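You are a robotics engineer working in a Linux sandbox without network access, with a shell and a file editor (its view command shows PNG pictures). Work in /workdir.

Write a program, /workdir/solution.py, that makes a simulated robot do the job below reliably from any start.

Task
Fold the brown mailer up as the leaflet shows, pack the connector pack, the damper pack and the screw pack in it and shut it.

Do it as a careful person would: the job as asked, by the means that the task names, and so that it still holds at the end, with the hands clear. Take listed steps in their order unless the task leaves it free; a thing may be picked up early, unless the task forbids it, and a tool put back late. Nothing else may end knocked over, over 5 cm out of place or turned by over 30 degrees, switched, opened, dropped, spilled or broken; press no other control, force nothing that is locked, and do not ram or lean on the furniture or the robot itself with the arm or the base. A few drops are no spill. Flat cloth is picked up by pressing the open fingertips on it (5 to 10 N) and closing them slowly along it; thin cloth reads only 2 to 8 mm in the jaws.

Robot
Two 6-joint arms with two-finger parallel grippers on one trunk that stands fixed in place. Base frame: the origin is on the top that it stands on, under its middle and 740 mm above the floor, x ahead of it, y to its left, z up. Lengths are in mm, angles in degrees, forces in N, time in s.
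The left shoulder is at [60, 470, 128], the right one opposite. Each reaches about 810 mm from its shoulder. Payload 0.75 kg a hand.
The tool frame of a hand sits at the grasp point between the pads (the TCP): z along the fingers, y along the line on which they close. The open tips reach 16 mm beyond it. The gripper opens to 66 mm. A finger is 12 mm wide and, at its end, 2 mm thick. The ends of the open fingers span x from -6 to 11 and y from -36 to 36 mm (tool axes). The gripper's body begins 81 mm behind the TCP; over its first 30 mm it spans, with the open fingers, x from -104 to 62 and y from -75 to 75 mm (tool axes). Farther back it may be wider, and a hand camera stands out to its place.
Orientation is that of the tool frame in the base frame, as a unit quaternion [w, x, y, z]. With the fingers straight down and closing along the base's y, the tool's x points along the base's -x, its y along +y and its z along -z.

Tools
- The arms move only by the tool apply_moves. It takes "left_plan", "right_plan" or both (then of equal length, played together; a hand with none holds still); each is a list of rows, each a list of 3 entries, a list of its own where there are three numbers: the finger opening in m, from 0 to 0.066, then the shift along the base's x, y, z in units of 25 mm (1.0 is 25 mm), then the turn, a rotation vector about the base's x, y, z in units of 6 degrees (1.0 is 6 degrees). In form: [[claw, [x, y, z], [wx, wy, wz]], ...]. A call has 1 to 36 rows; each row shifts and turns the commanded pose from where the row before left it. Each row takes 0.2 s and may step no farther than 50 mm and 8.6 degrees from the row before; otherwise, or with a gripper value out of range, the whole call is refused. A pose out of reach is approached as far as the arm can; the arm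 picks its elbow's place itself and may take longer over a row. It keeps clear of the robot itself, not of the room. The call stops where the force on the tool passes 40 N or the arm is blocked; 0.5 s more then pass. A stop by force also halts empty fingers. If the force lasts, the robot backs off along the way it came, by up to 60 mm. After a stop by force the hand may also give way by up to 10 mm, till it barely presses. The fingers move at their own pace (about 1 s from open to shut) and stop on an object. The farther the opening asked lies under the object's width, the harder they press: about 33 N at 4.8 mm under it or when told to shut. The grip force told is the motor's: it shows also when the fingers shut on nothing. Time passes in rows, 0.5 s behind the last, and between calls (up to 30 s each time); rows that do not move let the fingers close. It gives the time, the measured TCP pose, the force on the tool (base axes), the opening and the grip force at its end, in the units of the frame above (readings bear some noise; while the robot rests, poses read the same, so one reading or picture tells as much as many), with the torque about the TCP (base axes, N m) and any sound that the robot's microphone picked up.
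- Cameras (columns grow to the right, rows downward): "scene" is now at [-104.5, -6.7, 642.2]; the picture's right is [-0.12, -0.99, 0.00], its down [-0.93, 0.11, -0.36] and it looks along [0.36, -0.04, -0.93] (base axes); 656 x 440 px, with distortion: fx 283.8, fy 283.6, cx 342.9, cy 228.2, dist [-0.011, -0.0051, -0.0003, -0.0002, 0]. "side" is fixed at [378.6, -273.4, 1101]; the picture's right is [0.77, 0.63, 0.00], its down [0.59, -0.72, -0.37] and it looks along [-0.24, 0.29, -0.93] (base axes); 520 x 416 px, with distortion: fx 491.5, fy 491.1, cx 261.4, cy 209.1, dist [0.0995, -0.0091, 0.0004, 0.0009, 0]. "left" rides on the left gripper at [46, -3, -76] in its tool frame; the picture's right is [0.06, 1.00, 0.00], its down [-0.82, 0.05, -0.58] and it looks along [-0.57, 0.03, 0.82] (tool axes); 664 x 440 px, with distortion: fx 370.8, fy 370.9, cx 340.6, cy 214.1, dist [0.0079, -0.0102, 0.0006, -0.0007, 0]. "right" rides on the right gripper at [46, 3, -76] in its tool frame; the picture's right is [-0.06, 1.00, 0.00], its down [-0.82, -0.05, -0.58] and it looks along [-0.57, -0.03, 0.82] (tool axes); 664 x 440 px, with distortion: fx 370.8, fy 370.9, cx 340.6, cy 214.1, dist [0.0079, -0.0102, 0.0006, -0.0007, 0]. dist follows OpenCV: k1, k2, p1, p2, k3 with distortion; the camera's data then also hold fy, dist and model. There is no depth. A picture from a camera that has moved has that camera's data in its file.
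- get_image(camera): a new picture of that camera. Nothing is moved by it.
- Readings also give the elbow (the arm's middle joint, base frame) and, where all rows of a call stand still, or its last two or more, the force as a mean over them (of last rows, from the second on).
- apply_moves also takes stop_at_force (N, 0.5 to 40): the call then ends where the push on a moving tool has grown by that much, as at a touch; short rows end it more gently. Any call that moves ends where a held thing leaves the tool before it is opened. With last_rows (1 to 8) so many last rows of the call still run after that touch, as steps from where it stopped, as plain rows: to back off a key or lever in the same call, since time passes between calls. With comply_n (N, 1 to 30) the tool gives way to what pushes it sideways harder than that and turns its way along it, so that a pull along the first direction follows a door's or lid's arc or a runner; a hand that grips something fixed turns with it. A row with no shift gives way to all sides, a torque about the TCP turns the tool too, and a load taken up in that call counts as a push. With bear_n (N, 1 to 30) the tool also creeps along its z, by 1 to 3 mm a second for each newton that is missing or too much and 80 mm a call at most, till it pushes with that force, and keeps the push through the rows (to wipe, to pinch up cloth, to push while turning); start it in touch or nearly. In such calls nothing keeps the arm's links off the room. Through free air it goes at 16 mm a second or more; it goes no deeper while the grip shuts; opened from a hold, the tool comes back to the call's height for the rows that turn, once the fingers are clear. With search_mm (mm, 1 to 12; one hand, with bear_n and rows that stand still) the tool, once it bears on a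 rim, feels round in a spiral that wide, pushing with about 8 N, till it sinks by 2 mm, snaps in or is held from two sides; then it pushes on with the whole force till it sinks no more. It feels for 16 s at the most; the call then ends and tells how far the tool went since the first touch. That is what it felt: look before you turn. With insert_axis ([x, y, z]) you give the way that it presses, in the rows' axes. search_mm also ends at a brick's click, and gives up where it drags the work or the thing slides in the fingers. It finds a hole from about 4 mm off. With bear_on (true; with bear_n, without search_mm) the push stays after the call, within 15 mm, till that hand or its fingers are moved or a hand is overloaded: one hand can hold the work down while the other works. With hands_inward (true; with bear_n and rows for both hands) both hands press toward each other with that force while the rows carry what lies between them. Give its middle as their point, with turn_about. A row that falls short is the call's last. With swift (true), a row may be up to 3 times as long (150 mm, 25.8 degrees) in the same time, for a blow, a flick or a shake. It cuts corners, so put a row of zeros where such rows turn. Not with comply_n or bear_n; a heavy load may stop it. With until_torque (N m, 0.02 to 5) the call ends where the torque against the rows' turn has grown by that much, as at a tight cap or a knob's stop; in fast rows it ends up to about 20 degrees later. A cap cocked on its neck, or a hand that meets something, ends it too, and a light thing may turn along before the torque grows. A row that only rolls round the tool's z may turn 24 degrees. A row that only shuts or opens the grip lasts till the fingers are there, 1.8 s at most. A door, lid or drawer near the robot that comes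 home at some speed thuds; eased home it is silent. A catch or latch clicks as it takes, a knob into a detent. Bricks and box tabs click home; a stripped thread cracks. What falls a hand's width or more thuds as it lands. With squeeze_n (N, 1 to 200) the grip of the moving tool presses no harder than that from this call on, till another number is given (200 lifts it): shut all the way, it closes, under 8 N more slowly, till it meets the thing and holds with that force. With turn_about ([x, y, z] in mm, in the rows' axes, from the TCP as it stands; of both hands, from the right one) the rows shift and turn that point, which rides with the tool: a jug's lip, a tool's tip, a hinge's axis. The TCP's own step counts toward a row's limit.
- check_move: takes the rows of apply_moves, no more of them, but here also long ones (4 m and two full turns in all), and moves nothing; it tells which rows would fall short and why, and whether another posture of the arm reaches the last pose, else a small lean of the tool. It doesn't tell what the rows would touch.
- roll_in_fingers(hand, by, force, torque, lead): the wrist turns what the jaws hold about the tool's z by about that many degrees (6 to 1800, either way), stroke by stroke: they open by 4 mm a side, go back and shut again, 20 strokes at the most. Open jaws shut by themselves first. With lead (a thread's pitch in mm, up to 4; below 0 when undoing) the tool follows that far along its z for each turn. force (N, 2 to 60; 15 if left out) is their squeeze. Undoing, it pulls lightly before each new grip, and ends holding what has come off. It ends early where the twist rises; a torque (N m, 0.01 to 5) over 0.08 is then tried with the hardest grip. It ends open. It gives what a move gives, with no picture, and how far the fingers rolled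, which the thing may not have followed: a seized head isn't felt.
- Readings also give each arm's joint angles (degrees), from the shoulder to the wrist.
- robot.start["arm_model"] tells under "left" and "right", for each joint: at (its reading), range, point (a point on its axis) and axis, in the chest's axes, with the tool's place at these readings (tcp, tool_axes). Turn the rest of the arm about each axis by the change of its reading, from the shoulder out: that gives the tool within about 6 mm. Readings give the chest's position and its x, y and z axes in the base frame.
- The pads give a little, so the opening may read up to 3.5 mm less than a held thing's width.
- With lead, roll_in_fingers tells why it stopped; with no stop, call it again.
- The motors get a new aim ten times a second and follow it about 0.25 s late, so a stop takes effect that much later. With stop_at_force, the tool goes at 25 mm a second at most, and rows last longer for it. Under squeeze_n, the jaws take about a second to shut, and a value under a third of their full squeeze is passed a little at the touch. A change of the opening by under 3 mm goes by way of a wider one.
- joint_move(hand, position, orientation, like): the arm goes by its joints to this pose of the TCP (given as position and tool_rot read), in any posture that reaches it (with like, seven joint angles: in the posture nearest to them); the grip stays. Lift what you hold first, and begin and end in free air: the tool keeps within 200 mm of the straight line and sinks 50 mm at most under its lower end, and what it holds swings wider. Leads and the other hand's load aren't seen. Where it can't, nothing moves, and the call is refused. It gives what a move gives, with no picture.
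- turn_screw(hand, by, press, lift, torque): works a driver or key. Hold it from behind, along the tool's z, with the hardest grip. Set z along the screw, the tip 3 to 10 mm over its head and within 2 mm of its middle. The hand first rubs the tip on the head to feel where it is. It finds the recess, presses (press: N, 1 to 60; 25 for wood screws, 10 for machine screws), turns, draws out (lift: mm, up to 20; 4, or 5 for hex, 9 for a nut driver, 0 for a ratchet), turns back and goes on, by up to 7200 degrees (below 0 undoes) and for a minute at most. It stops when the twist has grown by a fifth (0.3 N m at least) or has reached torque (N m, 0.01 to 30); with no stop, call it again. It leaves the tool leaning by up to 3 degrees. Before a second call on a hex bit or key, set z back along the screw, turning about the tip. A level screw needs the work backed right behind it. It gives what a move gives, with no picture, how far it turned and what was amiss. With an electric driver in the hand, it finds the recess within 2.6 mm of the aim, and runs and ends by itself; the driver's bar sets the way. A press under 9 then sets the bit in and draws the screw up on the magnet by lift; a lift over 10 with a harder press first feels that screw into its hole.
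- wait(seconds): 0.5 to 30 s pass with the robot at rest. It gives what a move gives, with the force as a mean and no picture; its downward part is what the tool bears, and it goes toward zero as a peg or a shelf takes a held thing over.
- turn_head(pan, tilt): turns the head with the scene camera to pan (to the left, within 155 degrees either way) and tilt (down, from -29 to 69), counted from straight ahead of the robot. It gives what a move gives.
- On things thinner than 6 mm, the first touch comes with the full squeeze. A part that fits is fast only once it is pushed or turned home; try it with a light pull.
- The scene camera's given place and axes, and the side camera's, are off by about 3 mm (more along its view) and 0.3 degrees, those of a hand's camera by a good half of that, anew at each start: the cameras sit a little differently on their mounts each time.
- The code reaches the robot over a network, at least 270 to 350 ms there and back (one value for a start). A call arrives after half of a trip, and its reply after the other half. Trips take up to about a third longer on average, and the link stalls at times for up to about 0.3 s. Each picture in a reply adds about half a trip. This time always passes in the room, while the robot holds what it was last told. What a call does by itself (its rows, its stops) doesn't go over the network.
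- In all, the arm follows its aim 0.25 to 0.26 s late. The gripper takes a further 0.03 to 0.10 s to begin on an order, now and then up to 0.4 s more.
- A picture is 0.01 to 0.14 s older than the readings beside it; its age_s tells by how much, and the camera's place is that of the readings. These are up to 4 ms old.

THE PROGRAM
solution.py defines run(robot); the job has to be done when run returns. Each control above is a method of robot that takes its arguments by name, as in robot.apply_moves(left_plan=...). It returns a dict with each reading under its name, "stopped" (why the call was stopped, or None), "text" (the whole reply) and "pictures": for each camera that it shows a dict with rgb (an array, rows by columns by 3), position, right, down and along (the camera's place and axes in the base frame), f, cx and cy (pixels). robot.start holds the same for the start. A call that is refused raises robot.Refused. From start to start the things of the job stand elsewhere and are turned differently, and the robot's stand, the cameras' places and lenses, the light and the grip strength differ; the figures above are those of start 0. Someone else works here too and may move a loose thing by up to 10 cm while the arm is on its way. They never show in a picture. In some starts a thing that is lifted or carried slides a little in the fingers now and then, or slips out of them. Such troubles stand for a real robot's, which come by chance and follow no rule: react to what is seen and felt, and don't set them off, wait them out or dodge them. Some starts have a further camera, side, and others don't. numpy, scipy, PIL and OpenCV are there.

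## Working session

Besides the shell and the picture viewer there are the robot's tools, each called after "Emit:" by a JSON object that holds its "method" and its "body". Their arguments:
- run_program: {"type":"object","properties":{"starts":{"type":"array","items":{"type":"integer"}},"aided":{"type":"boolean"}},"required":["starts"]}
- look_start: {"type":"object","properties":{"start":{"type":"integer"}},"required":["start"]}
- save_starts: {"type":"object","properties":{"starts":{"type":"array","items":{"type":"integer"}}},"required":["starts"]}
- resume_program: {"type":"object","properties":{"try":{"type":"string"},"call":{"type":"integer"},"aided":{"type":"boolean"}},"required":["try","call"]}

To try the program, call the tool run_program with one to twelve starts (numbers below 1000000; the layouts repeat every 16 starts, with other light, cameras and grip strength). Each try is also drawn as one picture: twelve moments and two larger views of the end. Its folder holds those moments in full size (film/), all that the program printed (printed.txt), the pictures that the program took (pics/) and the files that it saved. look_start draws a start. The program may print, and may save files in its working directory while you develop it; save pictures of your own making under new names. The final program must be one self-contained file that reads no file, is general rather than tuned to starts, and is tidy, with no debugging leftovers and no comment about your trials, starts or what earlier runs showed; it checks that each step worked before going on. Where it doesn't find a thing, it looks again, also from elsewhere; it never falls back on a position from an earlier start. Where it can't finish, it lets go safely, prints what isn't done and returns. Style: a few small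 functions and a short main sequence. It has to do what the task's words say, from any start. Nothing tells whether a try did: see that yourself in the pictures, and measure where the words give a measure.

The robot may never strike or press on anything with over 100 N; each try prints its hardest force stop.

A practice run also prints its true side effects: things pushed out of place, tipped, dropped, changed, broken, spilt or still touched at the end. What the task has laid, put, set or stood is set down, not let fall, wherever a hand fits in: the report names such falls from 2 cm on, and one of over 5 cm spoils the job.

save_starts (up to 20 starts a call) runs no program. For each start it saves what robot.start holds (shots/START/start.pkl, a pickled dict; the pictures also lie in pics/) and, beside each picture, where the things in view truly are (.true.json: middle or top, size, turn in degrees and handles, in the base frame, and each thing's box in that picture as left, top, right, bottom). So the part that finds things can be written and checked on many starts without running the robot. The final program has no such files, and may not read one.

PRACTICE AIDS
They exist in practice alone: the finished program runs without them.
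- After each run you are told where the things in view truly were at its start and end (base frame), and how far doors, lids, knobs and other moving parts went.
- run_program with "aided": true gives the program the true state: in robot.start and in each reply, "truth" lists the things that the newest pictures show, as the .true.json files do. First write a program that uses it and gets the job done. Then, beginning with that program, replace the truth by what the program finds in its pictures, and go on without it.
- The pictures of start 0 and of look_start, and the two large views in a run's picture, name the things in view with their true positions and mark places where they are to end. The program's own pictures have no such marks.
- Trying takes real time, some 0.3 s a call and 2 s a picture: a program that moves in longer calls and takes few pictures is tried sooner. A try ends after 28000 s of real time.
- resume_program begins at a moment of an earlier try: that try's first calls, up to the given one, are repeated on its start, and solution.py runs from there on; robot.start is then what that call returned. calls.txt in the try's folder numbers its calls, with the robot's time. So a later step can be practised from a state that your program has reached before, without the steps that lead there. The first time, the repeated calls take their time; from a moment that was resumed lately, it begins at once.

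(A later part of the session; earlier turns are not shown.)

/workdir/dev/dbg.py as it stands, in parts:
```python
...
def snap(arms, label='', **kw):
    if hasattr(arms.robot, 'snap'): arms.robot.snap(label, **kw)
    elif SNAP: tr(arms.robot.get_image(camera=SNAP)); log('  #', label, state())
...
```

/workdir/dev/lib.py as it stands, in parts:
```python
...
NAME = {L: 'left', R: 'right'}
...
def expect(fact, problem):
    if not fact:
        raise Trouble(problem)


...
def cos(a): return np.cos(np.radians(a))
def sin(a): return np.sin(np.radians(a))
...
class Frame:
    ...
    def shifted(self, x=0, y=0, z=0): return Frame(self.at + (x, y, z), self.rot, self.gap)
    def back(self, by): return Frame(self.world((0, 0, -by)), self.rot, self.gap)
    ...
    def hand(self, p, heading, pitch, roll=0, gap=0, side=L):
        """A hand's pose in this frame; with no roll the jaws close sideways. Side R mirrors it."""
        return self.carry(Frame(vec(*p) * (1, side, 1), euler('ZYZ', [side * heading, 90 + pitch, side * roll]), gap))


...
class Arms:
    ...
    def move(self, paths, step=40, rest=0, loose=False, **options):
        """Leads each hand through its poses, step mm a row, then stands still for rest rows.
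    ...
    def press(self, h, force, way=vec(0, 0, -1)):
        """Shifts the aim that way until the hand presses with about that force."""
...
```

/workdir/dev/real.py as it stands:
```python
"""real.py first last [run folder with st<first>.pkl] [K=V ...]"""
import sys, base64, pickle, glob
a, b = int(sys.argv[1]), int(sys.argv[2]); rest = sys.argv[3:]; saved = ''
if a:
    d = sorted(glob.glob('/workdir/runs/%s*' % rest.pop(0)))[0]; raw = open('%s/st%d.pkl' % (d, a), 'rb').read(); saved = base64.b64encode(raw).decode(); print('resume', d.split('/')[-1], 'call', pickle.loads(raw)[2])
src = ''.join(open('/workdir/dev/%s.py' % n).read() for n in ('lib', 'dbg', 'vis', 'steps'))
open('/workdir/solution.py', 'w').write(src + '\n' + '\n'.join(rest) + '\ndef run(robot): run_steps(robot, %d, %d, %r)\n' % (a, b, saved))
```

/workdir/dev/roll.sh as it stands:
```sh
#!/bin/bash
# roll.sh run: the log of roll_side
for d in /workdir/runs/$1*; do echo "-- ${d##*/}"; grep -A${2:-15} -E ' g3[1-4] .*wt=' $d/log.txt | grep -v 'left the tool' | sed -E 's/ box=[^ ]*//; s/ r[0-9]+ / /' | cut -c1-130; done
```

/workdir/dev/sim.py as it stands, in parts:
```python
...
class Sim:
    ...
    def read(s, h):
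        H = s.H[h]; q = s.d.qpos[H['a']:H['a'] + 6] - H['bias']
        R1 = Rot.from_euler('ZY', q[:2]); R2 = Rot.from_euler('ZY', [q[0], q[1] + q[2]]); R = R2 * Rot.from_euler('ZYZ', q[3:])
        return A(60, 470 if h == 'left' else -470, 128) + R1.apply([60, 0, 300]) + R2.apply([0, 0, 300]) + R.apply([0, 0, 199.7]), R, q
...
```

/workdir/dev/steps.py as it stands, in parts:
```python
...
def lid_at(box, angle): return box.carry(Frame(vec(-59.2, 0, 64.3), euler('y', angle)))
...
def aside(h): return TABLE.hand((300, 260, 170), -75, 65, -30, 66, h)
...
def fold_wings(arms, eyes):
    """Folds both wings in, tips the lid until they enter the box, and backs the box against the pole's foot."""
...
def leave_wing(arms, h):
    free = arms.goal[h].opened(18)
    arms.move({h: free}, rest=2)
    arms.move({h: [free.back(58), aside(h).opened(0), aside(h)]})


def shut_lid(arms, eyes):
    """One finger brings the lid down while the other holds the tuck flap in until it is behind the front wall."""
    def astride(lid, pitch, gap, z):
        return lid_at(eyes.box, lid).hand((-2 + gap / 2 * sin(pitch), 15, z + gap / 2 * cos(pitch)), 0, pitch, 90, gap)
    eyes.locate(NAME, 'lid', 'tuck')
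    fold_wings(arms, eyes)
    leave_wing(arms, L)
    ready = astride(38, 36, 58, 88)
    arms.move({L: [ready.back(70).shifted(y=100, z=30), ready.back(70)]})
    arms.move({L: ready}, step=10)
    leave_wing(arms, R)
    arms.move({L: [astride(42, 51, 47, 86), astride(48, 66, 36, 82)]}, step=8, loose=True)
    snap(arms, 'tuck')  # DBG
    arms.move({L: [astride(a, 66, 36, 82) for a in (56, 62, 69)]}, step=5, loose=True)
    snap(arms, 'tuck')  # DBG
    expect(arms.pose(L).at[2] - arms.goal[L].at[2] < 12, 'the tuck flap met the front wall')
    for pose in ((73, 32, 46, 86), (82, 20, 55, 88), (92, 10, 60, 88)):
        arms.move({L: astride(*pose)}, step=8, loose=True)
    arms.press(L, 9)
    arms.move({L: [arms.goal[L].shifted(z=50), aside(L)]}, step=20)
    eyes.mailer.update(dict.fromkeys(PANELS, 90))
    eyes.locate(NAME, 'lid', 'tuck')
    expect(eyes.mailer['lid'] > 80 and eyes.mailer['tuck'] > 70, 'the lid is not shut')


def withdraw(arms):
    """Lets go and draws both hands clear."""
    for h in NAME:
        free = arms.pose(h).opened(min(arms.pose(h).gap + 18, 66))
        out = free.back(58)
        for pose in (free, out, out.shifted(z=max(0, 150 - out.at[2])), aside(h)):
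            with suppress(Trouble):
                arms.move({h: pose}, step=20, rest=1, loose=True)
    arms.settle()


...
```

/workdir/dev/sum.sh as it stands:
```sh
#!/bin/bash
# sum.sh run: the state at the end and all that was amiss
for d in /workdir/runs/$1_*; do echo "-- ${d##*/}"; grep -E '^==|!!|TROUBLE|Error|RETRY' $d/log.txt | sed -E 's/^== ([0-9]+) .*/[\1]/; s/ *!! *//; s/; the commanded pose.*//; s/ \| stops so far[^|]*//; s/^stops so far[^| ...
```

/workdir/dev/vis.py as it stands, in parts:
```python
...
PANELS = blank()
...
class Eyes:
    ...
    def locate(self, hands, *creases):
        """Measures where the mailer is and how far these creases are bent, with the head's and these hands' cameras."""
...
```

```bash
cd /workdir/dev; cat vis.py; cat dbg.py
```

```text
def blank():
    """The mailer's panels, name: (parent, point on the crease, its axis, clockwise outline), as they lie flat."""
    def both(half): return half + [(x, -y) for x, y in half[::-1]]
    panels = {'base': (None, None, None, both([(-59.2, 98.2), (59.2, 98.2)])),
              'front': ('base', (59.2, 0), (0, -1), both([(59.2, 95), (121.5, 95)])),
              'back': ('base', (-59.2, 0), (0, 1), both([(-122, 95), (-59.2, 95)])),
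              'lid': ('back', (-122, 0), (0, 1), both([(-235, 87), (-122, 87)])),
              'tuck': ('lid', (-235, 0), (0, 1), both([(-291, 62), (-285, 75), (-272, 81), (-235, 81)]))}
    ear = [(61.1, 95), (61.1, 149), (104, 149), (118, 124), (119, 95)]
    for h in NAME:
        for name, parent, y, outline in (
                ('front ear', 'front', 95, ear), ('back ear', 'back', 95, [(-x, y) for x, y in ear[::-1]]),
                ('outer', 'base', 98.2, [(-60, 98.2), (-60, 161.4), (60, 161.4), (60, 98.2)]),
                ('top', ('outer', h), 161.4, [(-56, 161.4), (-56, 168.2), (56, 168.2), (56, 161.4)]),
                ('inner', ('top', h), 168.2, [(-56, 168.2), (-53, 229.5), (53, 229.5), (56, 168.2)]),
                ('wing', 'lid', 87, [(-229, 87), (-210, 140), (-172, 140), (-152, 130), (-135, 113), (-126, 97), (-125, 87)])):
            panels[name, h] = (parent, (0, h * y), (h, 0), [(x, h * y) for x, y in outline[::h]])
    return panels


PANELS = blank()
PANS = (0, 35, -35)


def folded(box, angles):
    """For each panel, the frame that takes it from the flat blank to where it is at these crease angles."""
    frames = {'base': box}
    for name, (parent, point, axis, _) in PANELS.items():
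        if parent:
            frames[name] = frames[parent].hinged((*point, 1.5), (*axis, 0), angles[name]) if angles.get(name) else frames[parent]
    return frames


def rim(outline):
    """Points along an outline, and the outward normals there."""
    points, normals = [], []
    for a, b in zip(outline, outline[1:] + outline[:1]):
        side = vec(*b, 0) - (*a, 0)
        n = max(1, int(np.linalg.norm(side) / 5))
        points += [(*a, 1.5) + side * (i + .5) / n for i in range(n)]
        normals += [vec(-side[1], side[0], 0) / np.linalg.norm(side)] * n
    return np.array(points), np.array(normals)


RIMS = {name: rim(panel[3]) for name, panel in PANELS.items()}


def sample(image, px):
    found = cv2.remap(image, np.float32(px).reshape(len(px), -1, 2), None, cv2.INTER_LINEAR, borderMode=cv2.BORDER_REPLICATE)
    return found.reshape(px.shape[:-1] + image.shape[2:])


class View:
    """A picture with its camera."""

    def __init__(self, picture, hand=None, reading=None):
        self.hand, self.reading = hand, reading
        self.picture = picture  # DBG
        self.told = self.camera = Frame(vec(*picture['position']), Rot.from_matrix(np.transpose([picture[k] for k in ('right', 'down', 'along')])))
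        self.focal, self.middle = vec(picture['f'], picture.get('fy', picture['f'])), vec(picture['cx'], picture['cy'])
        self.dist = picture.get('dist', [0] * 5)
        self.rgb = cv2.GaussianBlur(np.float32(picture['rgb']), (0, 0), .8)
        self.warmth = (self.rgb[..., 0] - self.rgb[..., 2]) / (self.rgb.sum(2) + 30)
        bright = self.rgb.max(2)
        dark = cv2.morphologyEx(np.uint8((bright < .42 * np.percentile(bright, 90)) & (abs(self.warmth) < .1)), cv2.MORPH_OPEN, np.ones((5, 5)))
        self.dark = np.float32(cv2.dilate(dark, np.ones((9, 9))))

    def pixels(self, points):
        p = (points - self.camera.at) @ self.camera.rot.as_matrix()
        x, y = np.moveaxis(p[..., :2] / np.maximum(p[..., 2:], 5), -1, 0)
        k1, k2, p1, p2, k3 = self.dist
        r = np.minimum(x * x + y * y, 2.5)
        k = 1 + k1 * r + k2 * r ** 2 + k3 * r ** 3 + 2 * p1 * y + 2 * p2 * x
        return np.stack([x * k + p2 * r, y * k + p1 * r], -1) * self.focal + self.middle

    def shows(self, px):
        """Which of these pixels are in the picture and not on one of the robot's dark limbs."""
        return np.all((px > 2) & (px < vec(*self.dark.shape[::-1]) - 3), -1) & (sample(self.dark, px) < .1)

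    def silhouette(self, frames):
        mask = np.zeros_like(self.dark)
        for name, frame in frames.items():
            corners = frame.world([(*p, z) for p in PANELS[name][3] for z in (0, 3)])
            cv2.fillConvexPoly(mask, cv2.convexHull(np.int32(self.pixels(corners).round())), 1)
        return mask

    def contour(self, frames, reach):
        """Per panel: its points on the model's silhouette, their pixels, the outward direction and reach (mm) in pixels."""
        mask = self.silhouette(frames)
        for name, frame in frames.items():
            points, normals = RIMS[name]
            eye = frame.local(self.camera.at) - points
            points = points - np.outer(np.sign(eye[:, 2] * (eye * normals).sum(1)), (0, 0, 1.5))
            px = self.pixels(frame.world(points))
            out = (self.pixels(frame.world(points + np.cross(normals, (0, 0, 1)))) - px) @ [[0, -1], [1, 0]] * np.sign(eye[:, 2:])
            out /= np.linalg.norm(out, axis=1, keepdims=True) + 1e-9
            span = np.clip(reach * self.focal[0] / np.linalg.norm(eye, axis=1, keepdims=True), 2, 60)
            good = (sample(mask, px + 3 * out) + sample(mask, px + (span + 2) * out) < .1) & self.shows(px)
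            if good.any():
                yield name, points[good], px[good], out[good], span[good]

    def step(self, px, out):
        """How much warmer the colour is on the inner side of these pixels than on the outer."""
        return sample(self.warmth, px - out) - sample(self.warmth, px + out)

    def matches(self, frames, reach):
        """Pairs the model's silhouette with the card's edge near it."""
        for name, points, px, out, span in self.contour(frames, reach):
            probes = px + np.multiply.outer(np.linspace(-1, 1, 41), out * span)
            drop = self.step(probes, 1.5 * out)
            edge = probes[drop.argmax(0), np.arange(len(px))]
            good = (drop.max(0) > .045) & self.shows(edge)
            if good.any():
                yield self, name, points[good], edge[good], (out / span)[good]

    def agreement(self, frames):
        """The share of the model's silhouette that lies on an edge of the card."""
        steps = [self.step(px, 2 * out) for _, _, px, out, _ in self.contour(frames, 2)]
        return np.mean(np.concatenate(steps + [np.zeros(10)]) > .045)


class Eyes:
    """Keeps a model of the mailer, and of the errors of joints and cameras, fitted to pictures."""

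    def __init__(self, arms):
        self.arms, self.pan, self.edge = arms, None, None
        self.mounts = {h: np.zeros(6) for h in (L, R, None)}
        self.mailer = {**dict.fromkeys(PANELS, 0.), 'place': vec(180, -40, 0)}

    @property
    def box(self): return flat(*self.mailer['place'])

    @box.setter
    def box(self, frame): self.mailer['place'] = vec(*frame.at[:2], frame.yaw)

    def look(self, h=None, pan=0):
        """A view from a hand or, with none, from the head."""
        if pan != self.pan:
            self.pan = pan
            self.arms.robot.turn_head(pan=pan, tilt=63)
        name = NAME.get(h, 'scene')
        return self.aim(View(self.arms.robot.get_image(camera=name)['pictures'][name], h, h and self.arms.reading(h)))

    def aim(self, view):
        h, camera = view.hand, view.told
        if h:
            camera = with_offsets(h, view.reading, self.arms.offsets[h]).carry(view.reading.relative(camera))
        view.camera = camera.carry(Frame(self.mounts[h][:3], Rot.from_rotvec(self.mounts[h][3:], degrees=True)))
        return view

    def fit(self, views, free, reaches=(16, 12, 8, 6, 4, 3, 2, 2)):
        """Adjusts free, a list of (dict, key, spread), to the pictures."""
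        starts = [np.copy(store[key]) for store, key, _ in free]
        x = np.zeros(sum(s.size for s in starts))

        def adopt(x):
            for (store, key, spread), start, part in zip(free, starts, np.split(x, np.cumsum([s.size for s in starts]))):
                store[key] = start + spread * part.reshape(start.shape)
            for view in views:
                self.aim(view)
            return folded(self.box, self.mailer)

        def misses(x):
            frames = adopt(x)
            return 4 * np.concatenate([((view.pixels(frames[name].world(points)) - edge) * out).sum(1)
                                       for view, name, points, edge, out in pairs])
        for reach in reaches:
            frames = adopt(x)
            pairs = [pair for view in views for pair in view.matches(frames, reach)]
            if not pairs:
                break
            miss = misses(x)
            slopes = np.array([misses(x + .01 * unit) - miss for unit in np.eye(len(x))]) / .01
            change = np.zeros_like(x)
            for _ in range(8):
                weighted = slopes * .3 / (1 + (miss + change @ slopes) ** 2)
                change = -np.linalg.solve(weighted @ slopes.T + np.eye(len(x)), weighted @ miss + x)
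            x = x + change
        adopt(x)

    def calibrate(self, views):
        free = [(self.mailer, 'place', vec(8, 8, 2)), (self.mounts, None, vec(3, 3, 5, .3, .3, .3))]
        for h in NAME:
            free += [(self.arms.offsets, h, vec(1, 1, 1, 3, 3, 3)), (self.mounts, h, vec(2, 2, 3, .2, .2, .2))]
        self.fit(views, free, (25, 20, 14, 10, 6, 4, 2, 1.5, 1.5))

    def search(self, view, far=160, turn=60):
        """Puts the model where its silhouette suits the picture best, within far mm and turn degrees."""
        shifts = np.arange(-far, far + 1, 8)
        grid = np.array([(x, y, 0) for x in shifts for y in shifts])
        best = []
        for yaw in np.arange(-turn, turn + 1, 4):
            place = self.mailer['place'] + (0, 0, yaw)
            frames = folded(flat(*place), self.mailer)
            steps = [view.step(view.pixels(frames[name].world(points[::3]) + grid[:, None]), 4 * out[::3])
                     for name, points, _, out, _ in view.contour(frames, 8)]
            score = np.clip(np.hstack(steps), -.15, .15).mean(1)
            best.append((score.max(), *place + grid[score.argmax()]))
        self.mailer['place'] = vec(*max(best)[1:])

    def score(self, views, angles={}):
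        frames = folded(self.box, {**self.mailer, **angles})
        return sum(view.agreement(frames) for view in views)

    def sweep(self, views, crease):
        """Tries the crease at all angles, and takes one that suits the pictures clearly better."""
        score, angle = max((self.score(views, {crease: a}), a) for a in range(-14, 110, 7))
        if score > self.score(views) + .04:
            self.mailer[crease] = angle

    def locate(self, hands, *creases):
        """Measures where the mailer is and how far these creases are bent, with the head's and these hands' cameras."""
        free = [(self.mailer, 'place', vec(10, 10, 3))] + [(self.mailer, c, 15) for c in creases]
        expected = dict(self.mailer)
        for tries, pan in enumerate((0, *PANS)):
            views = [self.look(h, pan) for h in (None, *hands)]
            if tries:
                self.search(views[0])
            self.fit(views, free)
            for crease in creases:
                self.sweep(views, crease)
            self.fit(views, free, (6, 4, 3, 2))
            note_fit(self, views, creases, expected)  # DBG
            if self.score(views[:1]) > .7 - .05 * tries:
                return self.box
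            self.mailer.update(expected)
        raise Trouble('the mailer is not to be seen')

    def confirm(self, hands, crease, angle, *others):
        """Checks that a crease has stayed bent to about that angle."""
        self.mailer[crease] = angle
        self.locate(hands, *others, crease)
        expect(self.mailer[crease] > angle / 2, 'the crease has not stayed bent')
        return self.box


def table_edge(view):
    """The x at which the table's colour ends."""
    xs = np.arange(220, 520)
    profile = np.percentile(sample(view.warmth, view.pixels(vec(*[[(x, y, 0) for y in range(-350, 200, 5)] for x in xs]))), 15, axis=1)
    return xs[4 + np.argmax(profile[8:] - profile[:-8])]


PACKS = {'connector': (70, 52, 32), 'damper': (90, 28, 22), 'screw': (60, 40, 20)}
HUES = {'connector': (-.6, .8, -.2), 'damper': (-.7, 0, .7), 'screw': (.4, .4, -.8)}


def labels(image, length, width):
    """The white rectangles of about that size in an image, each with its misfit."""
    white = 2 * image.min(2) - image.max(2)
    for level in range(12, 220, 6):
        for blob in cv2.findContours(np.uint8(white > level), cv2.RETR_LIST, cv2.CHAIN_APPROX_SIMPLE)[0]:
            middle, (a, b), yaw = cv2.minAreaRect(blob)
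            a, b, yaw = (a, b, yaw) if a > b else (b, a, yaw + 90)
            misfit = abs(a - length) + abs(b - width) + 50 * (1 - cv2.contourArea(cv2.convexHull(blob)) / (a * b + 1))
            if misfit < 14:
                yield misfit, middle, vec(a, b), yaw


def framed(image, hue, middle, size, yaw):
    """Whether that hue shows around this label."""
    def patch(margin):
        corners = np.int32(cv2.boxPoints((middle, tuple(size + margin), yaw)).round())
        return cv2.fillConvexPoly(np.zeros(image.shape[:2], np.uint8), corners, 1) > 0
    frame, label = (c / (c.sum(1, keepdims=True) + 30) for c in (image[patch(5) & ~patch(-1)], image[patch(-4)]))
    return np.percentile((frame - np.median(label, 0)) @ hue, 92) > .025


def find_pack(view, name, x, y, far):
    """Where a pack lies within far mm of (x, y), about as high as the board; None if it is not seen."""
    length, width, height = PACKS[name]
    rows, columns = np.mgrid[-far:far, -far:far]
    top = sample(view.rgb, view.pixels(np.dstack([x + columns, y + rows, np.full(rows.shape, 9 + height)])))
    found = [(misfit, *middle, yaw % 180 - 180) for misfit, middle, size, yaw in labels(top, .93 * length, .85 * width)
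             if framed(top, HUES[name], middle, size, yaw)]
    note_pack(view, name, found, x - far, y - far)  # DBG
    return flat(*min(found)[1:]).shifted(x - far, y - far, 9) if found else None
import pickle
np.set_printoptions(precision=1, suppress=True, linewidth=200)
_log = open('log.txt', 'w')
def log(*a): print(*a, file=_log, flush=True)
TT = {}
def tr(r):
    for t in r.get('truth', []):
        n = t['name'].replace('brown mailer ', '').replace('left', 'R').replace('right', 'L')
        TT[''.join(w[0] for w in n.split()) if ' ' in n else n] = t
def true_box(): m = TT['bm']; return flat(m['centre'][0], m['centre'][1], (m['yaw'] - 90 + 115) % 180 - 115)
_shown = {}
def state(full=False):
    if 'bm' not in TT: return ''
    m = TT['bm']; now = {n: round(t['now']) for n, t in sorted(TT.items()) if 'now' in t}; now['box'] = '%.0f,%.0f,%.0f/%.0f/%.0f' % (*m['centre'], true_box().yaw, m['tilt'])
    new = {n: v for n, v in now.items() if (v != _shown.get(n) or full if n == 'box' else abs(v - (0 if full else _shown.get(n, 0))) > 1)}
    _shown.update(new); return ' '.join('%s=%s' % x for x in new.items()) + ('' if full else tabs())
def tabs(last={}):
    out = ''
    for c in 'LR':
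        a = np.cumsum([TT.get(c + k, {}).get('now', 0) for k in ('ow', 'wt', 'iw')]); p = ' tab%s(%.1f %.1f)' % (c, 98.2 + cos(a) @ (63.2, 6.8, 63), 1.5 + sin(a) @ (63.2, 6.8, 63))
        if a[2] > 235 and last.get(c) != p: out += p; last[c] = p
    return out
HIST = []
def note_joints(h, q, seen={}):
    HIST.append(('row', h, q))
    if (h == L and q[1] * abs(sin(q[0])) < -27 or q[4] < 14 or q[4] > 123 or abs(q[3]) > 165 or abs(q[5]) > 165 or q[1] > 67 or q[2] > 168 or q[2] < 30): _low[h] = q
_low = {}
def note(s, hands):
    tr(s.now); HIST.extend(('end', h, joints(h, s.reading(h)), s.force(h)) for h in hands)
    if _low: log('   !! joints', _low); _low.clear()
    extra = [l for l in s.now['text'].split('\n') if not l.startswith(('clock', 'left_', 'right_', 'chest', 'head', 'left joints', 'right joints'))]
    if extra: log('   !!', ' | '.join(extra)[:300])
    if FRESH and not hasattr(s.robot, 'snap'): tr(s.robot.get_image(camera=FRESH))
    B = true_box() if 'bm' in TT else flat(0, 0, 0); f = lambda v: '(%d %d %d)' % tuple(np.round(v))
    log('%.0f' % s.now['clock'], *['%s%s e%s r%.0f F%s g%.0f' % (NAME[h][0], f(B.local(s.pose(h).at)), f(B.rot.inv().apply(s.pose(h).at - s.goal[h].at)), np.degrees((s.pose(h).rot * s.goal[h].rot.inv()).magnitude()), f(B.rot.inv().apply(s.force(h))), s.pose(h).gap) for h in hands], '|', state())
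def snap(arms, label='', **kw):
    if hasattr(arms.robot, 'snap'): arms.robot.snap(label, **kw)
    elif SNAP: tr(arms.robot.get_image(camera=SNAP)); log('  #', label, state())
SNAP = 'side'; FRESH = None
def draw(eyes, view, scale=1, crop=None):
    im = cv2.resize(view.rgb[..., ::-1].astype('uint8'), None, fx=scale, fy=scale, interpolation=cv2.INTER_AREA if scale < 1 else cv2.INTER_CUBIC)
    for n, f in folded(eyes.box, eyes.mailer).items():
        cv2.polylines(im, [np.int32(((view.pixels(f.world([(*p, 1.5) for p in PANELS[n][3]])) + .5) * scale - .5) * 8)], True, (0, 255, 0), 1, cv2.LINE_AA, 3)
    if crop:
        c = view.pixels(eyes.box.world((-20, 0, 40))) * scale; im = cv2.getRectSubPix(im, crop, tuple(map(float, c)))
    return im
SHORT = {'fw': 'front', 'bw': 'back', 'lid': 'lid', 'tf': 'tuck'}
for _h, _c in ((L, 'L'), (R, 'R')): SHORT.update({_c + k: (v, _h) for k, v in dict(fe='front ear', be='back ear', ow='outer', wt='top', iw='inner', lw='wing').items()})
def true_angles(): return {SHORT[n]: t['now'] for n, t in TT.items() if n in SHORT}
class Counted:
    def __init__(s, robot, n): s._r, s.n, s.start, s.Refused = robot, n, robot.start, robot.Refused
    def __getattr__(s, k):
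        if k.startswith('_') or k == 'snap': raise AttributeError(k)
        def call(**kw): s.n += 1; r = getattr(s._r, k)(**kw); tr(r); return r
        return call
def run_steps(robot, a, b, saved):
    import base64, traceback, copy
    if saved:
        A, E, n, T = pickle.loads(base64.b64decode(saved)); TT.update(T); arms = Arms.__new__(Arms); arms.__dict__ = {'clicks': 0, **unpack(A)}; arms.robot = Counted(robot, n); eyes = Eyes(arms); eyes.__dict__.update(unpack(E)); eyes.mailer = {**dict.fromkeys(PANELS, 0.), **eyes.mailer}
    else: arms = Arms(Counted(robot, 0)); eyes = Eyes(arms); tr(robot.start)
    try:
        for i in range(a, min(b + 1, len(JOB))):
            log('==', i, JOB[i][0], 'call', arms.robot.n, state(True))
            if not attempt(JOB[i][1], arms, eyes, *JOB[i][2:]): raise Trouble('gave up')
            A = {k: v for k, v in arms.__dict__.items() if k != 'robot'}; A['now'] = {k: v for k, v in arms.now.items() if k not in ('pictures', 'truth')}
            pickle.dump((pack_up(A), pack_up({k: v for k, v in eyes.__dict__.items() if k not in ('arms', 'views')}), arms.robot.n, TT), open('st%d.pkl' % (i + 1), 'wb'))
    except Trouble as e: log('TROUBLE', e); snap(arms)
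    except Exception: log(traceback.format_exc()[-900:])
    pickle.dump(HIST, open('hist.pkl', 'wb')); log('== end call', arms.robot.n, state(True))
def pack_up(o): return {k: pack_up(v) for k, v in o.items()} if isinstance(o, dict) else ('F', o.at, o.rot.as_quat(), o.gap) if isinstance(o, Frame) else o
def unpack(o): return {k: unpack(v) for k, v in o.items()} if isinstance(o, dict) else Frame(o[1], Rot.from_quat(o[2]), o[3]) if isinstance(o, tuple) and len(o) == 4 and isinstance(o[0], str) else o
_seen = []
def note_fit(eyes, views, creases, before):
    T = true_angles(); B = true_box() if 'bm' in TT else eyes.box; back = {v: k for k, v in SHORT.items()}
    log('  see %d' % len(_seen), eyes.mailer['place'], 'err', eyes.mailer['place'] - (*B.at[:2], B.yaw), *['%s %.0f(%.0f)' % (back[c], eyes.mailer[c], T.get(c, np.nan)) for c in creases], 'q', *['%.2f' % v.agreement(folded(eyes.box, eyes.mailer)) for v in views])
    pickle.dump(dict(views=[(v.picture, v.hand, pack_up(v.reading)) for v in views], offsets=eyes.arms.offsets, mounts=eyes.mounts, before=before, after=dict(eyes.mailer), creases=creases, true=dict(T, place=vec(*B.at[:2], B.yaw)), hands={h: pack_up(eyes.arms.pose(h)) for h in NAME}, TT=TT), open('see%02d.pkl' % len(_seen), 'wb')); _seen.append(0)
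    if CHEAT:
        for c in creases:
            if abs(eyes.mailer[c] - T[c]) > 10: eyes.mailer[c] = T[c]; log('   !! cheat', back[c])
CHEAT = False
def note_pack(view, name, found, x, y, n=[0]):
    t = TT.get(name[0] + 'p', dict(centre=[0, 0, 0], yaw=0, tilt=0)); n[0] += 1
    pickle.dump(dict(picture=view.picture, camera=pack_up(view.camera), name=name, true=t), open('pk%02d.pkl' % n[0], 'wb'))
    b = min(found, default=None)
    log('  pack', n[0], name, NAME.get(view.hand, 'scene'), 'true %.0f,%.0f,%.0f/%.0f/%.0f' % (*t['centre'], t['yaw'], t['tilt']), b and 'fit %.1f err %.0f %.0f %.0f' % (b[0], b[1] + x - t['centre'][0], b[2] + y - t['centre'][1], (b[3] - t['yaw'] + 90) % 180 - 90))
def note_held(arms, name):
    tr(arms.robot.get_image(camera='left')); t = TT.get(name[0] + 'p')
    if t: log('  held', arms.pose(L).local(vec(*t['centre'])), t['tilt'])
```

```bash
cd /workdir/dev; diff steps8.py steps.py; bash roll.sh 053 22; bash roll.sh 051_start47 14
```

```text
40c40,41
<         arms.move({R: [pin.shifted(z=70), pin.shifted(z=10), pin.shifted(z=-3)]})
---
>         arms.move({R: [pin.shifted(z=70), pin.shifted(z=20)]})
>         arms.move({R: pin.shifted(z=-3)}, step=6)
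57c58,59
<     arms.move({R: [near(10, 50), near(32, 25), near(32, -10)], L: [pin.shifted(z=z) for z in (70, 12, -6)]})
---
>     arms.move({R: [near(10, 50), near(32, 25)], L: [pin.shifted(z=70), pin.shifted(z=20)]})
>     arms.move({R: near(32, -10), L: pin.shifted(z=-6)}, step=8)
167c169
<     """Rolls the inner wall over the ears, clamps it to the outer one and presses its tabs home."""
---
>     """Rolls the inner wall over the ears, between the open fingers."""
169c171
<         r, pitch = np.interp(a, [90, 150], [35, 57]), np.interp(a, [0, 90, 140], [35, 52, 90])
---
>         r, pitch = np.interp(a, [20, 70, 110, 150], [18, 14, 14, 57]), np.interp(a, [0, 90, 140], [35, 52, 90])
173,174c175
<     above = over_side(eyes.box, h, 90, 100, 30)
<     arms.move({h: [roll(a) for a in (20, 45, 70, 90, 110, 130, 150, 160)]}, step=8, loose=True)
---
>     arms.move({h: [roll(a) for a in (5, 20, 45, 70, 90, 110, 130, 150, 160)]}, step=8, loose=True)
176,181c177,192
<     for z, gap in ((15, 22), (20, 14), (26, 8), (10, 8), (5, 8), (0, 8), (-5, 8), (10, 26), (90, 26)):
<         if gap > 8 or not arms.clicks:
<             arms.move({h: eyes.box.hand((10, 98, z), -90, 93, -90, gap, h)}, rest=2, loose=True)
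<     arms.move({h: [above, over_side(eyes.box, h, 78, 75, 30)]})
<     arms.move({h: over_side(eyes.box, h, 78, 59, 30)}, step=8)
<     arms.press(h, 16)
---
> 
> 
> def lock_side(arms, eyes, h):
>     """Clamps the inner wall lightly to the outer one, strokes it down until its tabs click, and presses its top level."""
>     def clamp(z, gap, y=98): arms.move({h: eyes.box.hand((10, y, z), -90, 93, -90, gap, h)}, rest=2, loose=True)
>     for z, gap in ((20, 22), (32, 16), (26, 8)):
>         clamp(z, gap)
>     for z, gap in ((14, 8), (9, 8), (4, 8), (0, 7), (-5, 7), (-10, 7)):
>         if not arms.clicks and arms.force(h)[2] < 24:
>             clamp(z, gap, 106 - z / 3)
>     clamp(10, 26)
>     clamp(90, 26)
>     above, top = over_side(eyes.box, h, 90, 100, 30), over_side(eyes.box, h, 78, 59, 30)
>     arms.move({h: [above, top.shifted(z=16)]})
>     arms.move({h: top}, step=8)
>     arms.press(h, 18)
196a208
>         lock_side(arms, eyes, h)
-- 053_start47
232 l(10 87 14) e(0 -1 2) F(3 -2 2) g32 | Liw=71 Lwt=86 tabL(67.0 7.1)
234 l(9 93 23) e(-1 -4 3) F(0 -1 -2) g22 | Liw=85 Lwt=82 tabL(77.6 4.5)
235 l(9 93 25) e(-2 -4 -7) F(2 -4 0) g16 | Liw=96 Lwt=75 tabL(81.9 4.4)
237 l(10 96 24) e(0 0 -2) F(-1 0 2) g9 | Liw=109 Lwt=72 tabL(91.9 3.8)
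238 l(11 96 19) e(1 -3 5) F(0 -1 10) g9 | Liw=104 Lwt=76 tabL(91.8 3.3)
240 l(11 96 16) e(1 -5 7) F(0 -3 9) g9 |  tabL(91.9 3.2)
241 l(12 97 12) e(1 -7 8) F(2 -4 10) g9 | Lwt=78
243 l(11 97 10) e(1 -8 10) F(2 -5 12) g9 | Liw=102 tabL(91.9 3.1)
245 l(11 97 8) e(1 -9 13) F(1 -3 14) g9 | Lwt=80 tabL(91.9 2.9)
   !! heard: click, click
246 l(12 97 4) e(2 -11 14) F(2 -4 14) g9 | Liw=100
248 l(11 96 15) e(1 -1 5) F(-3 2 0) g26 |  tabL(90.7 3.1)
250 l(9 97 87) e(-1 0 -3) F(0 0 -2) g26 | 
253 l(10 76 77) e(-1 0 2) F(1 -1 2) g0 | 
254 l(11 75 65) e(0 -2 6) F(-6 5 10) g0 |  tabL(90.6 3.0)
256 l(11 75 65) e(0 -2 9) F(-7 6 12) g0 | Lfe=91 tabL(90.7 3.0)
257 l(11 75 65) e(0 -2 12) F(-7 7 16) g0 |  tabL(90.7 2.8)
258 l(11 75 65) e(1 -2 13) F(-7 7 16) g0 | Liw=97 Lwt=82 tabL(90.7 2.6)
261 l(-52 397 169) e(1 0 -1) F(3 0 0) g66 |  tabL(90.7 2.5)
262 r(60 -55 30) e(2 2 -1) F(-1 2 -1) g2 |
264 r(62 -57 30) e(-1 1 -2) F(-3 -3 3) g2 |
266 r(63 -57 29) e(-1 2 1) F(-4 -2 8) g2 |
267 r(62 -57 29) e(1 3 3) F(-1 -1 10) g2 |
--
390 r(11 -86 16) e(0 4 4) F(1 2 3) g32 | Rbe=90 Rfe=90 Riw=58 Row=90 Rwt=98 tabR(65.7 6.2)
   !! stops so far: 1, the hardest at 43 N
391 r(12 -90 18) e(-3 9 -2) F(2 3 -3) g21 | Riw=81 Rwt=85 tabR(76.3 4.5)
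   !! stops so far: 1, the hardest at 43 N
392 r(11 -93 25) e(-5 6 -7) F(1 3 -6) g17 | Riw=96 Rwt=75 tabR(82.2 4.4)
   !! stops so far: 1, the hardest at 43 N
394 r(11 -96 23) e(-2 2 -3) F(3 3 1) g9 | Riw=109 Rwt=71 tabR(91.8 3.9)
   !! heard: click, click | stops so far: 1, the hardest at 43 N
395 r(11 -97 20) e(-1 6 6) F(-2 3 8) g9 | Riw=100 Rwt=80 tabR(91.8 2.9)
   !! stops so far: 1, the hardest at 43 N
397 r(11 -100 10) e(-2 -1 0) F(-2 -2 0) g26 |  tabR(90.7 2.9)
   !! stops so far: 1, the hardest at 43 N
399 r(11 -98 86) e(-1 1 -4) F(0 0 -2) g26 | 
   !! stops so far: 1, the hardest at 43 N
402 r(11 -77 76) e(-1 2 1) F(0 -1 0) g0 | 
   !! stops so far: 1, the hardest at 43 N
403 r(13 -77 65) e(0 2 6) F(-3 -2 9) g0 |  tabR(90.7 2.8)
   !! stops so far: 1, the hardest at 43 N
404 r(13 -77 64) e(0 2 9) F(-5 -3 12) g0 | Riw=97 Rwt=82 tabR(90.7 2.6)
   !! stops so far: 1, the hardest at 43 N
405 r(12 -76 63) e(1 3 10) F(-6 -3 13) g0 | Riw=90 Rwt=90 tabR(91.1 1.7)
   !! stops so far: 1, the hardest at 43 N
406 r(13 -76 63) e(1 3 12) F(-7 -3 17) g0 | Riw=87 Rwt=94 tabR(91.9 1.2)
-- 051_start47
232 l(12 87 16) e(1 -1 4) F(2 -2 2) g32 | Liw=76 Low=90 Lwt=81 tabL(66.6 7.9)
234 l(9 94 17) e(-2 -4 2) F(2 -2 0) g22 | Liw=91 Lwt=79 tabL(79.9 4.4)
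236 l(10 94 21) e(-1 -2 1) F(2 -2 1) g17 | Liw=103 Lwt=69 tabL(83.4 4.8)
237 l(10 95 20) e(-1 -1 0) F(3 -3 1) g14 | tabL(86.3 4.3)
239 l(8 96 21) e(-3 0 -5) F(1 -1 -5) g8 | Liw=112 tabL(91.9 4.2)
241 l(11 96 19) e(0 1 9) F(-5 4 18) g8 |
242 l(10 97 19) e(0 0 14) F(-8 7 24) g8 | tabL(91.8 4.2)
244 l(8 97 19) e(1 0 19) F(-12 9 31) g8 | tabL(91.8 4.1)
245 l(9 97 19) e(1 0 24) F(-15 12 32) g8 | Liw=110 tabL(91.9 4.0)
247 l(9 97 6) e(-1 0 -4) F(1 -2 -2) g26 | Liw=105 Lwt=67 tabL(83.3 5.1)
249 l(8 97 85) e(-1 1 -5) F(-1 0 -2) g26 | Lbe=80 Lfe=86 Liw=66 Low=51 Lwt=44
252 l(8 75 76) e(-1 0 1) F(0 0 1) g0 | 
253 l(7 69 69) e(-2 -7 10) F(-2 -2 12) g0 | Lbe=91 Liw=75 Low=55 Lwt=41
254 l(7 69 69) e(-2 -7 12) F(0 -3 12) g0 | 
--
320 l(11 88 19) e(1 -1 7) F(2 -1 2) g32 | Liw=95 Low=88 Lwt=62 bw=85 tabL(68.0 10.8)
322 l(9 100 18) e(0 0 3) F(-1 1 -1) g22 | Liw=109 Low=90 Lwt=67 tabL(88.0 4.5)
323 l(8 97 23) e(-1 -1 3) F(0 -2 0) g14 | Liw=111 tabL(90.4 4.3)
324 l(8 96 23) e(-1 -2 -3) F(1 -1 0) g9 | tabL(91.8 4.3)
326 l(8 97 22) e(0 -2 12) F(-3 2 17) g8 | Liw=113
327 l(8 96 21) e(1 -2 16) F(-7 5 22) g9 | Liw=111 Lwt=69 tabL(91.8 4.1)
329 l(9 96 19) e(2 -2 19) F(-7 6 22) g9 |  tabL(91.9 3.9)
330 l(11 96 16) e(3 -2 21) F(-7 6 24) g9 | Liw=109 Lwt=72 tabL(91.8 3.8)
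332 l(8 98 9) e(0 -1 -1) F(0 -1 -2) g26 | Liw=105 Lwt=67 tabL(84.0 5.0)
334 l(7 98 87) e(0 0 -3) F(1 0 -2) g26 | Lbe=82 Lfe=86 Liw=67 Low=51 Lwt=44 lid=-9
337 l(9 79 80) e(2 1 5) F(1 0 1) g0 | 
338 l(8 74 69) e(1 -4 10) F(-2 -2 8) g0 | Lbe=89 Liw=73 Low=53
340 l(9 73 68) e(2 -5 13) F(0 -1 9) g0 | Lbe=92
341 l(9 71 67) e(2 -7 15) F(0 -2 12) g0 | Lbe=95 Liw=77 Low=56 Lwt=42
342 l(9 70 67) e(2 -8 16) F(0 -2 14) g0 | Lbe=97
--
408 l(8 88 15) e(0 0 3) F(1 -3 3) g32 | Liw=96 Low=88 Lwt=62 bw=84 tabL(69.0 10.3)
410 l(8 98 17) e(-1 0 2) F(-1 0 -1) g22 | Liw=110 Low=90 Lwt=65 tabL(85.9 4.9)
411 l(8 97 21) e(0 -1 1) F(0 0 -1) g15 | Liw=112 Lwt=67 tabL(89.9 4.4)
412 l(8 96 22) e(-1 -1 -4) F(1 -3 0) g9 | tabL(91.9 4.3)
414 l(9 96 16) e(1 -1 6) F(-1 0 9) g9 | Liw=110 Lwt=70 tabL(91.8 4.0)
415 l(11 96 13) e(2 -1 8) F(0 1 9) g9 | 
417 l(11 96 9) e(2 -1 9) F(1 0 10) g9 |  tabL(91.8 3.9)
418 l(12 96 4) e(3 0 9) F(1 0 9) g9 |  tabL(91.9 3.9)
420 l(10 99 9) e(2 2 -1) F(-1 0 0) g26 | Liw=108 tabL(90.8 3.9)
422 l(9 100 86) e(1 4 -4) F(1 0 -2) g26 | 
425 l(8 78 76) e(0 1 1) F(1 0 0) g0 | 
   !! heard: click, click
426 l(9 76 65) e(0 -1 6) F(-2 4 7) g0 | Liw=99 Lwt=80 tabL(90.7 2.8)
428 l(9 76 65) e(1 -1 10) F(-6 7 12) g0 | 
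429 l(9 76 65) e(1 -1 12) F(-7 7 14) g0 | Liw=97 Lwt=83 tabL(91.3 2.5)
--
516 r(14 -86 15) e(0 2 3) F(0 1 3) g32 | Riw=68 Row=90 Rwt=89 tabR(66.9 6.7)
517 r(13 -90 15) e(-2 9 0) F(1 5 0) g23 | Riw=79 Rwt=87 tabR(75.6 4.5)
519 r(14 -94 17) e(-2 4 -3) F(0 1 -5) g14 | Riw=104 Rwt=71 tabR(86.0 4.3)
520 r(13 -96 18) e(-1 1 -8) F(1 -1 0) g10 | Riw=109 tabR(91.9 3.9)
521 r(12 -96 19) e(-4 2 -7) F(1 1 -4) g9 |
522 r(12 -96 17) e(-1 2 7) F(-2 -1 16) g9 | tabR(91.9 3.8)
524 r(12 -96 16) e(-1 2 11) F(-6 -3 21) g9 | Riw=105 Rwt=75 tabR(91.8 3.4)
525 r(13 -96 14) e(1 2 14) F(-8 -4 22) g9 | Riw=102 Rwt=78 tabR(91.9 3.0)
   !! heard: click, click
527 r(15 -96 11) e(3 2 16) F(-7 -4 22) g9 | Rwt=80 tabR(91.8 2.9)
528 r(13 -98 14) e(0 1 4) F(-3 -1 -1) g26 | Riw=100 tabL(90.8 2.5) tabR(90.8 3.0)
530 r(10 -98 86) e(-3 1 -4) F(0 0 -2) g26 | 
533 r(10 -75 74) e(-3 4 -1) F(1 0 1) g0 | 
535 r(10 -73 64) e(-2 5 5) F(-5 -3 10) g0 | tabL(90.7 2.5) tabR(90.6 2.9)
```

```bash
cd /workdir/dev; python - <<'E'
s=open('steps.py').read()
s=s.replace("np.interp(a, [20, 70, 110, 150], [18, 14, 14, 57])","np.interp(a, [90, 150], [30, 57])").replace("for a in (5, 20, 45, 70, 90, 110, 130, 150, 160)","for a in (20, 45, 70, 90, 110, 130, 150, 160)")
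old=s[s.index("def shut_lid"):s.index("def withdraw")]
new='''def tuck_in(arms, eyes):
    """One finger brings the lid down while the other holds the tuck flap in until it is behind the front wall."""
    def astride(lid, pitch, gap, z):
        return lid_at(eyes.box, lid).hand((-2 + gap / 2 * sin(pitch), 15, z + gap / 2 * cos(pitch)), 0, pitch, 90, gap)
    leave_wing(arms, L)
    ready = astride(38, 36, 58, 88)
    arms.move({L: [ready.back(70).shifted(y=100, z=30), ready.back(70)]})
    arms.move({L: ready}, step=10)
    leave_wing(arms, R)
    arms.move({L: [astride(42, 51, 47, 86), astride(48, 66, 36, 82)]}, step=8, loose=True)
    snap(arms, 'tuck')  # DBG
    arms.move({L: [astride(a, 66, 36, 82) for a in (56, 62, 69)]}, step=5, loose=True)
    snap(arms, 'tuck')  # DBG
    expect(arms.pose(L).at[2] - arms.goal[L].at[2] < 12, 'the tuck flap met the front wall')
    for pose in ((73, 32, 46, 86), (82, 20, 55, 88), (92, 10, 60, 88)):
        arms.move({L: astride(*pose)}, step=8, loose=True)
    arms.press(L, 9)
    arms.move({L: [arms.goal[L].shifted(z=50), aside(L)]}, step=20)
    eyes.mailer.update(dict.fromkeys(PANELS, 90))


def shut_lid(arms, eyes):
    eyes.locate(NAME, 'lid', 'tuck')
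    if eyes.mailer['lid'] < 20:
        fold_wings(arms, eyes)
        tuck_in(arms, eyes)
        eyes.locate(NAME, 'lid', 'tuck')
    expect(eyes.mailer['lid'] > 70 and eyes.mailer['tuck'] > 60, 'the lid is not shut')


'''
s=s.replace(old,new)
open('steps.py','w').write(s)
E
python real.py 3 4 051_start47 "SNAP=None"
```

```text
resume 051_start47 call 83
```

Emit:
{"method": "resume_program", "body": {"try": "051_start47", "call": 83, "aided": true}}

```text
start 47: the program ran to its end; ended at 459 s after 179 calls; force stops 0; side effects: spares box flap is still touched; picture: runs/054_start47/film.png
truly, at the start (base frame, mm): brown mailer middle [198.0, -43.0, 2.0], turned 118.0 degrees; connector pack middle [207.0, 286.0, 28.0], turned 98.0 degrees; brown mailer inside top [195.0, -45.0, 3.0], turned 118.0 degrees; damper pack middle [285.0, 298.0, 23.0], turned 103.0 degrees; screw pack middle [129.0, 273.0, 22.0], turned 93.0 degrees; parts board middle [204.0, 285.0, 6.0], turned 99.0 degrees; brown mailer left inner wall middle [291.0, -220.0, 2.0], turned to 0.0 degrees (shut 90.0, open 0.0); brown mailer left wall top middle [275.0, -189.0, 2.0], turned to 0.0 degrees (shut 90.0, open 0.0); brown mailer left outer wall middle [259.0, -158.0, 2.0], turned to -0.0 degrees (shut 90.0, open 0.0); brown mailer left back ear middle [176.0, -192.0, 2.0], turned to 0.0 degrees (shut 90.0, open 0.0); brown mailer left front ear middle [334.0, -109.0, 2.0], turned to -0.0 degrees (shut 90.0, open 0.0); brown mailer left lid wing middle [90.0, -225.0, 2.0], turned to 0.0 degrees (shut 90.0, open 0.0); brown mailer right front ear middle [221.0, 105.0, 2.0], turned to -0.0 degrees (shut 90.0, open 0.0)
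truly, at the end (base frame, mm): brown mailer middle [79.0, -92.0, 2.0], turned 42.0 degrees; connector pack middle [207.0, 286.0, 28.0], turned 98.0 degrees; brown mailer inside top [76.0, -89.0, 3.0], turned 42.0 degrees; damper pack middle [285.0, 298.0, 23.0], turned 103.0 degrees; screw pack middle [129.0, 273.0, 22.0], turned 93.0 degrees; parts board middle [204.0, 285.0, 6.0], turned 99.0 degrees; brown mailer front wall middle [127.0, -145.0, 30.0], turned to 67.1 degrees (shut 90.0, open 0.0); brown mailer right front ear middle [181.0, -62.0, 40.0], turned to 87.8 degrees (shut 90.0, open 0.0); brown mailer right lid wing middle [97.0, 51.0, 118.0], turned to 0.2 degrees (shut 90.0, open 0.0); brown mailer right inner wall middle [165.0, -14.0, 69.0], turned to 70.2 degrees (shut 90.0, open 0.0); brown mailer left front ear middle [37.0, -227.0, 29.0], turned to -0.7 degrees (shut 90.0, open 0.0); brown mailer right wall top middle [184.0, 4.0, 50.0], turned to 34.9 degrees (shut 90.0, open 0.0); brown mailer right outer wall middle [168.0, -11.0, 24.0], turned to 45.8 degrees (shut 90.0, open 0.0); brown mailer right back ear middle [126.0, 7.0, 37.0], turned to 74.1 degrees (shut 90.0, open 0.0); brown mailer left outer wall middle [-17.0, -180.0, 2.0], turned to -0.0 degrees (shut 90.0, open 0.0); brown mailer back wall middle [34.0, -44.0, 32.0], turned to 76.8 degrees (shut 90.0, open 0.0)
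truly, parts that move: brown mailer left inner wall turns from 90 (shut) to 0 (open) degrees: 0 at the start, 0 to 0.1 on the way, 0.1 at the end; brown mailer left wall top turns from 90 (shut) to 0 (open) degrees: 0 at the start, 0 to 0.6 on the way, 0.6 at the end; brown mailer left outer wall turns from 90 (shut) to 0 (open) degrees: -0 at the start, -0 to 2.2 on the way, -0 at the end; brown mailer left back ear turns from 90 (shut) to 0 (open) degrees: 0 at the start, 0 to 0.7 on the way, 0.6 at the end; brown mailer left front ear turns from 90 (shut) to 0 (open) degrees: -0 at the start, -1 to -0 on the way, -0.7 at the end; brown mailer left lid wing turns from 90 (shut) to 0 (open) degrees: 0 at the start, 0 to 0.8 on the way, 0.6 at the end; brown mailer right front ear turns from 90 (shut) to 0 (open) degrees: -0 at the start, -0.9 to 171.4 on the way, 87.8 at the end; brown mailer front wall turns from 90 (shut) to 0 (open) degrees: 66.8 at the start, 66.8 to 90.4 on the way, 67.1 at the end
fold_side: the tabs did not click home
fold_side: the tabs did not click home
fold_side: the tabs did not click home
```

```bash
cd /workdir/dev; bash sum.sh 054; bash roll.sh 054 17 | head -60
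```

```text
-- 054_start47
[3] joints {-1: array([ 51.7,  -8.1, 144.3, -33.7,  13.2,  91.9])} RETRY the tabs did not click home joints {-1: array([ 83. , -16. , 152.2,   2.2,  11.6,  43.4])} RETRY the tabs did not click home joints {-1: array([ 84.4, -16.3, 152.3,  -5.9,  12.2,  53.1])} RETRY the tabs did not click home TROUBLE gave up == end call 262 Lbe=74 Lfe=88 Liw=70 Low=46 Lwt=35 bw=77 fw=67 lid=-7 box=79,-92,2/-48/0 
-- 054_start47
231 l(12 86 17) e(2 -2 6) F(0 0 2) g32 | Liw=85 Low=90 Lwt=71 bw=83 tabL(66.3 9.2)
233 l(11 97 22) e(1 -2 2) F(-1 -1 -2) g22 | Liw=104 Lwt=68 tabL(83.2 4.9)
234 l(10 97 28) e(0 -2 -4) F(0 -2 -3) g16 | Liw=108 tabL(86.3 4.6)
236 l(9 96 27) e(0 -2 1) F(1 -2 9) g9 | Liw=113 tabL(91.8 4.3)
237 l(9 96 27) e(0 -5 13) F(-5 2 18) g8 | 
238 l(10 97 25) e(0 -7 16) F(-4 1 22) g8 | 
240 l(11 96 23) e(1 -9 19) F(-5 1 23) g8 |  tabL(91.9 4.2)
242 l(11 97 21) e(2 -10 21) F(-4 0 22) g8 | Liw=111 tabL(91.9 4.1)
243 l(12 97 18) e(3 -12 23) F(-4 -1 23) g8 | Lwt=70 tabL(91.9 4.0)
244 l(13 97 15) e(3 -13 25) F(-3 -1 22) g8 |  tabL(91.9 3.9)
246 l(11 97 14) e(1 -1 4) F(-2 -1 0) g26 | Liw=108 Lwt=63 tabL(82.8 5.6)
248 l(10 97 87) e(-1 0 -3) F(0 0 -2) g26 | Lbe=80 Lfe=88 Liw=66 Low=51 Lwt=39
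251 l(11 81 77) e(0 3 2) F(1 1 1) g0 | Liw=71 Low=49 Lwt=41
253 l(10 74 70) e(0 -4 11) F(-2 -1 10) g0 | Lbe=90 Liw=77 Low=53
254 l(10 72 69) e(0 -6 13) F(-2 -2 14) g0 | Lbe=94 Low=55 Lwt=39
255 l(10 70 68) e(0 -8 14) F(-2 -2 13) g0 | Lbe=97 Low=57
256 l(10 69 68) e(0 -8 16) F(-1 -3 13) g0 | Liw=79
257 l(10 68 67) e(0 -10 17) F(-1 -4 15) g0 | Lbe=101
--
415 l(9 88 16) e(2 0 4) F(2 0 2) g32 | Liw=103 Lwt=56 bw=86 tabL(69.7 10.7)
417 l(7 98 19) e(0 -1 -1) F(0 -1 -2) g22 | Liw=116 Low=90 Lwt=58 tabL(86.0 5.7)
418 l(6 98 27) e(-1 0 -5) F(1 -2 -3) g16 | Liw=119 tabL(89.1 5.3)
420 l(6 97 26) e(-2 -2 0) F(0 -2 8) g8 | Lwt=60 tabL(91.7 5.1)
421 l(6 97 26) e(-2 -6 12) F(-4 2 18) g8 |  tabL(91.8 5.0)
423 l(7 96 25) e(-1 -7 16) F(-4 0 21) g8 |  tabL(91.8 4.9)
424 l(7 97 23) e(0 -9 19) F(-4 0 21) g8 | Liw=117 Lwt=62 tabL(91.9 4.8)
426 l(8 96 20) e(1 -10 20) F(-2 0 21) g8 | Lwt=64 tabL(91.9 4.7)
427 l(9 97 17) e(1 -12 22) F(-4 -2 20) g8 | Liw=114 Lwt=66 tabL(91.9 4.5)
428 l(9 97 13) e(2 -13 23) F(-2 -1 22) g9 | Liw=112 Lwt=68 tabL(91.9 4.3)
430 l(6 98 13) e(-1 -1 3) F(-2 2 0) g27 | Lwt=61 tabL(83.3 5.7)
432 l(3 98 88) e(-2 0 -2) F(1 -1 -1) g26 | Lbe=83 Lfe=88 Liw=71 Low=51 Lwt=39
435 l(7 78 76) e(0 1 1) F(0 1 1) g0 |
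436 l(6 74 68) e(0 -4 9) F(-2 -1 8) g0 | Lbe=90 Liw=78 Low=53 Lwt=41
438 l(6 72 67) e(0 -5 12) F(-1 -2 11) g0 | Lbe=93 Liw=80 Lwt=39
439 l(6 72 67) e(0 -6 15) F(-3 1 12) g0 | Liw=82 Low=55 Lwt=37
440 l(6 71 67) e(0 -6 17) F(-6 3 17) g0 | Lfe=90 Liw=86 Lwt=34
443 l(-59 401 168) e(-1 1 -2) F(1 -1 -1) g66 | Lbe=82 Lfe=88
```

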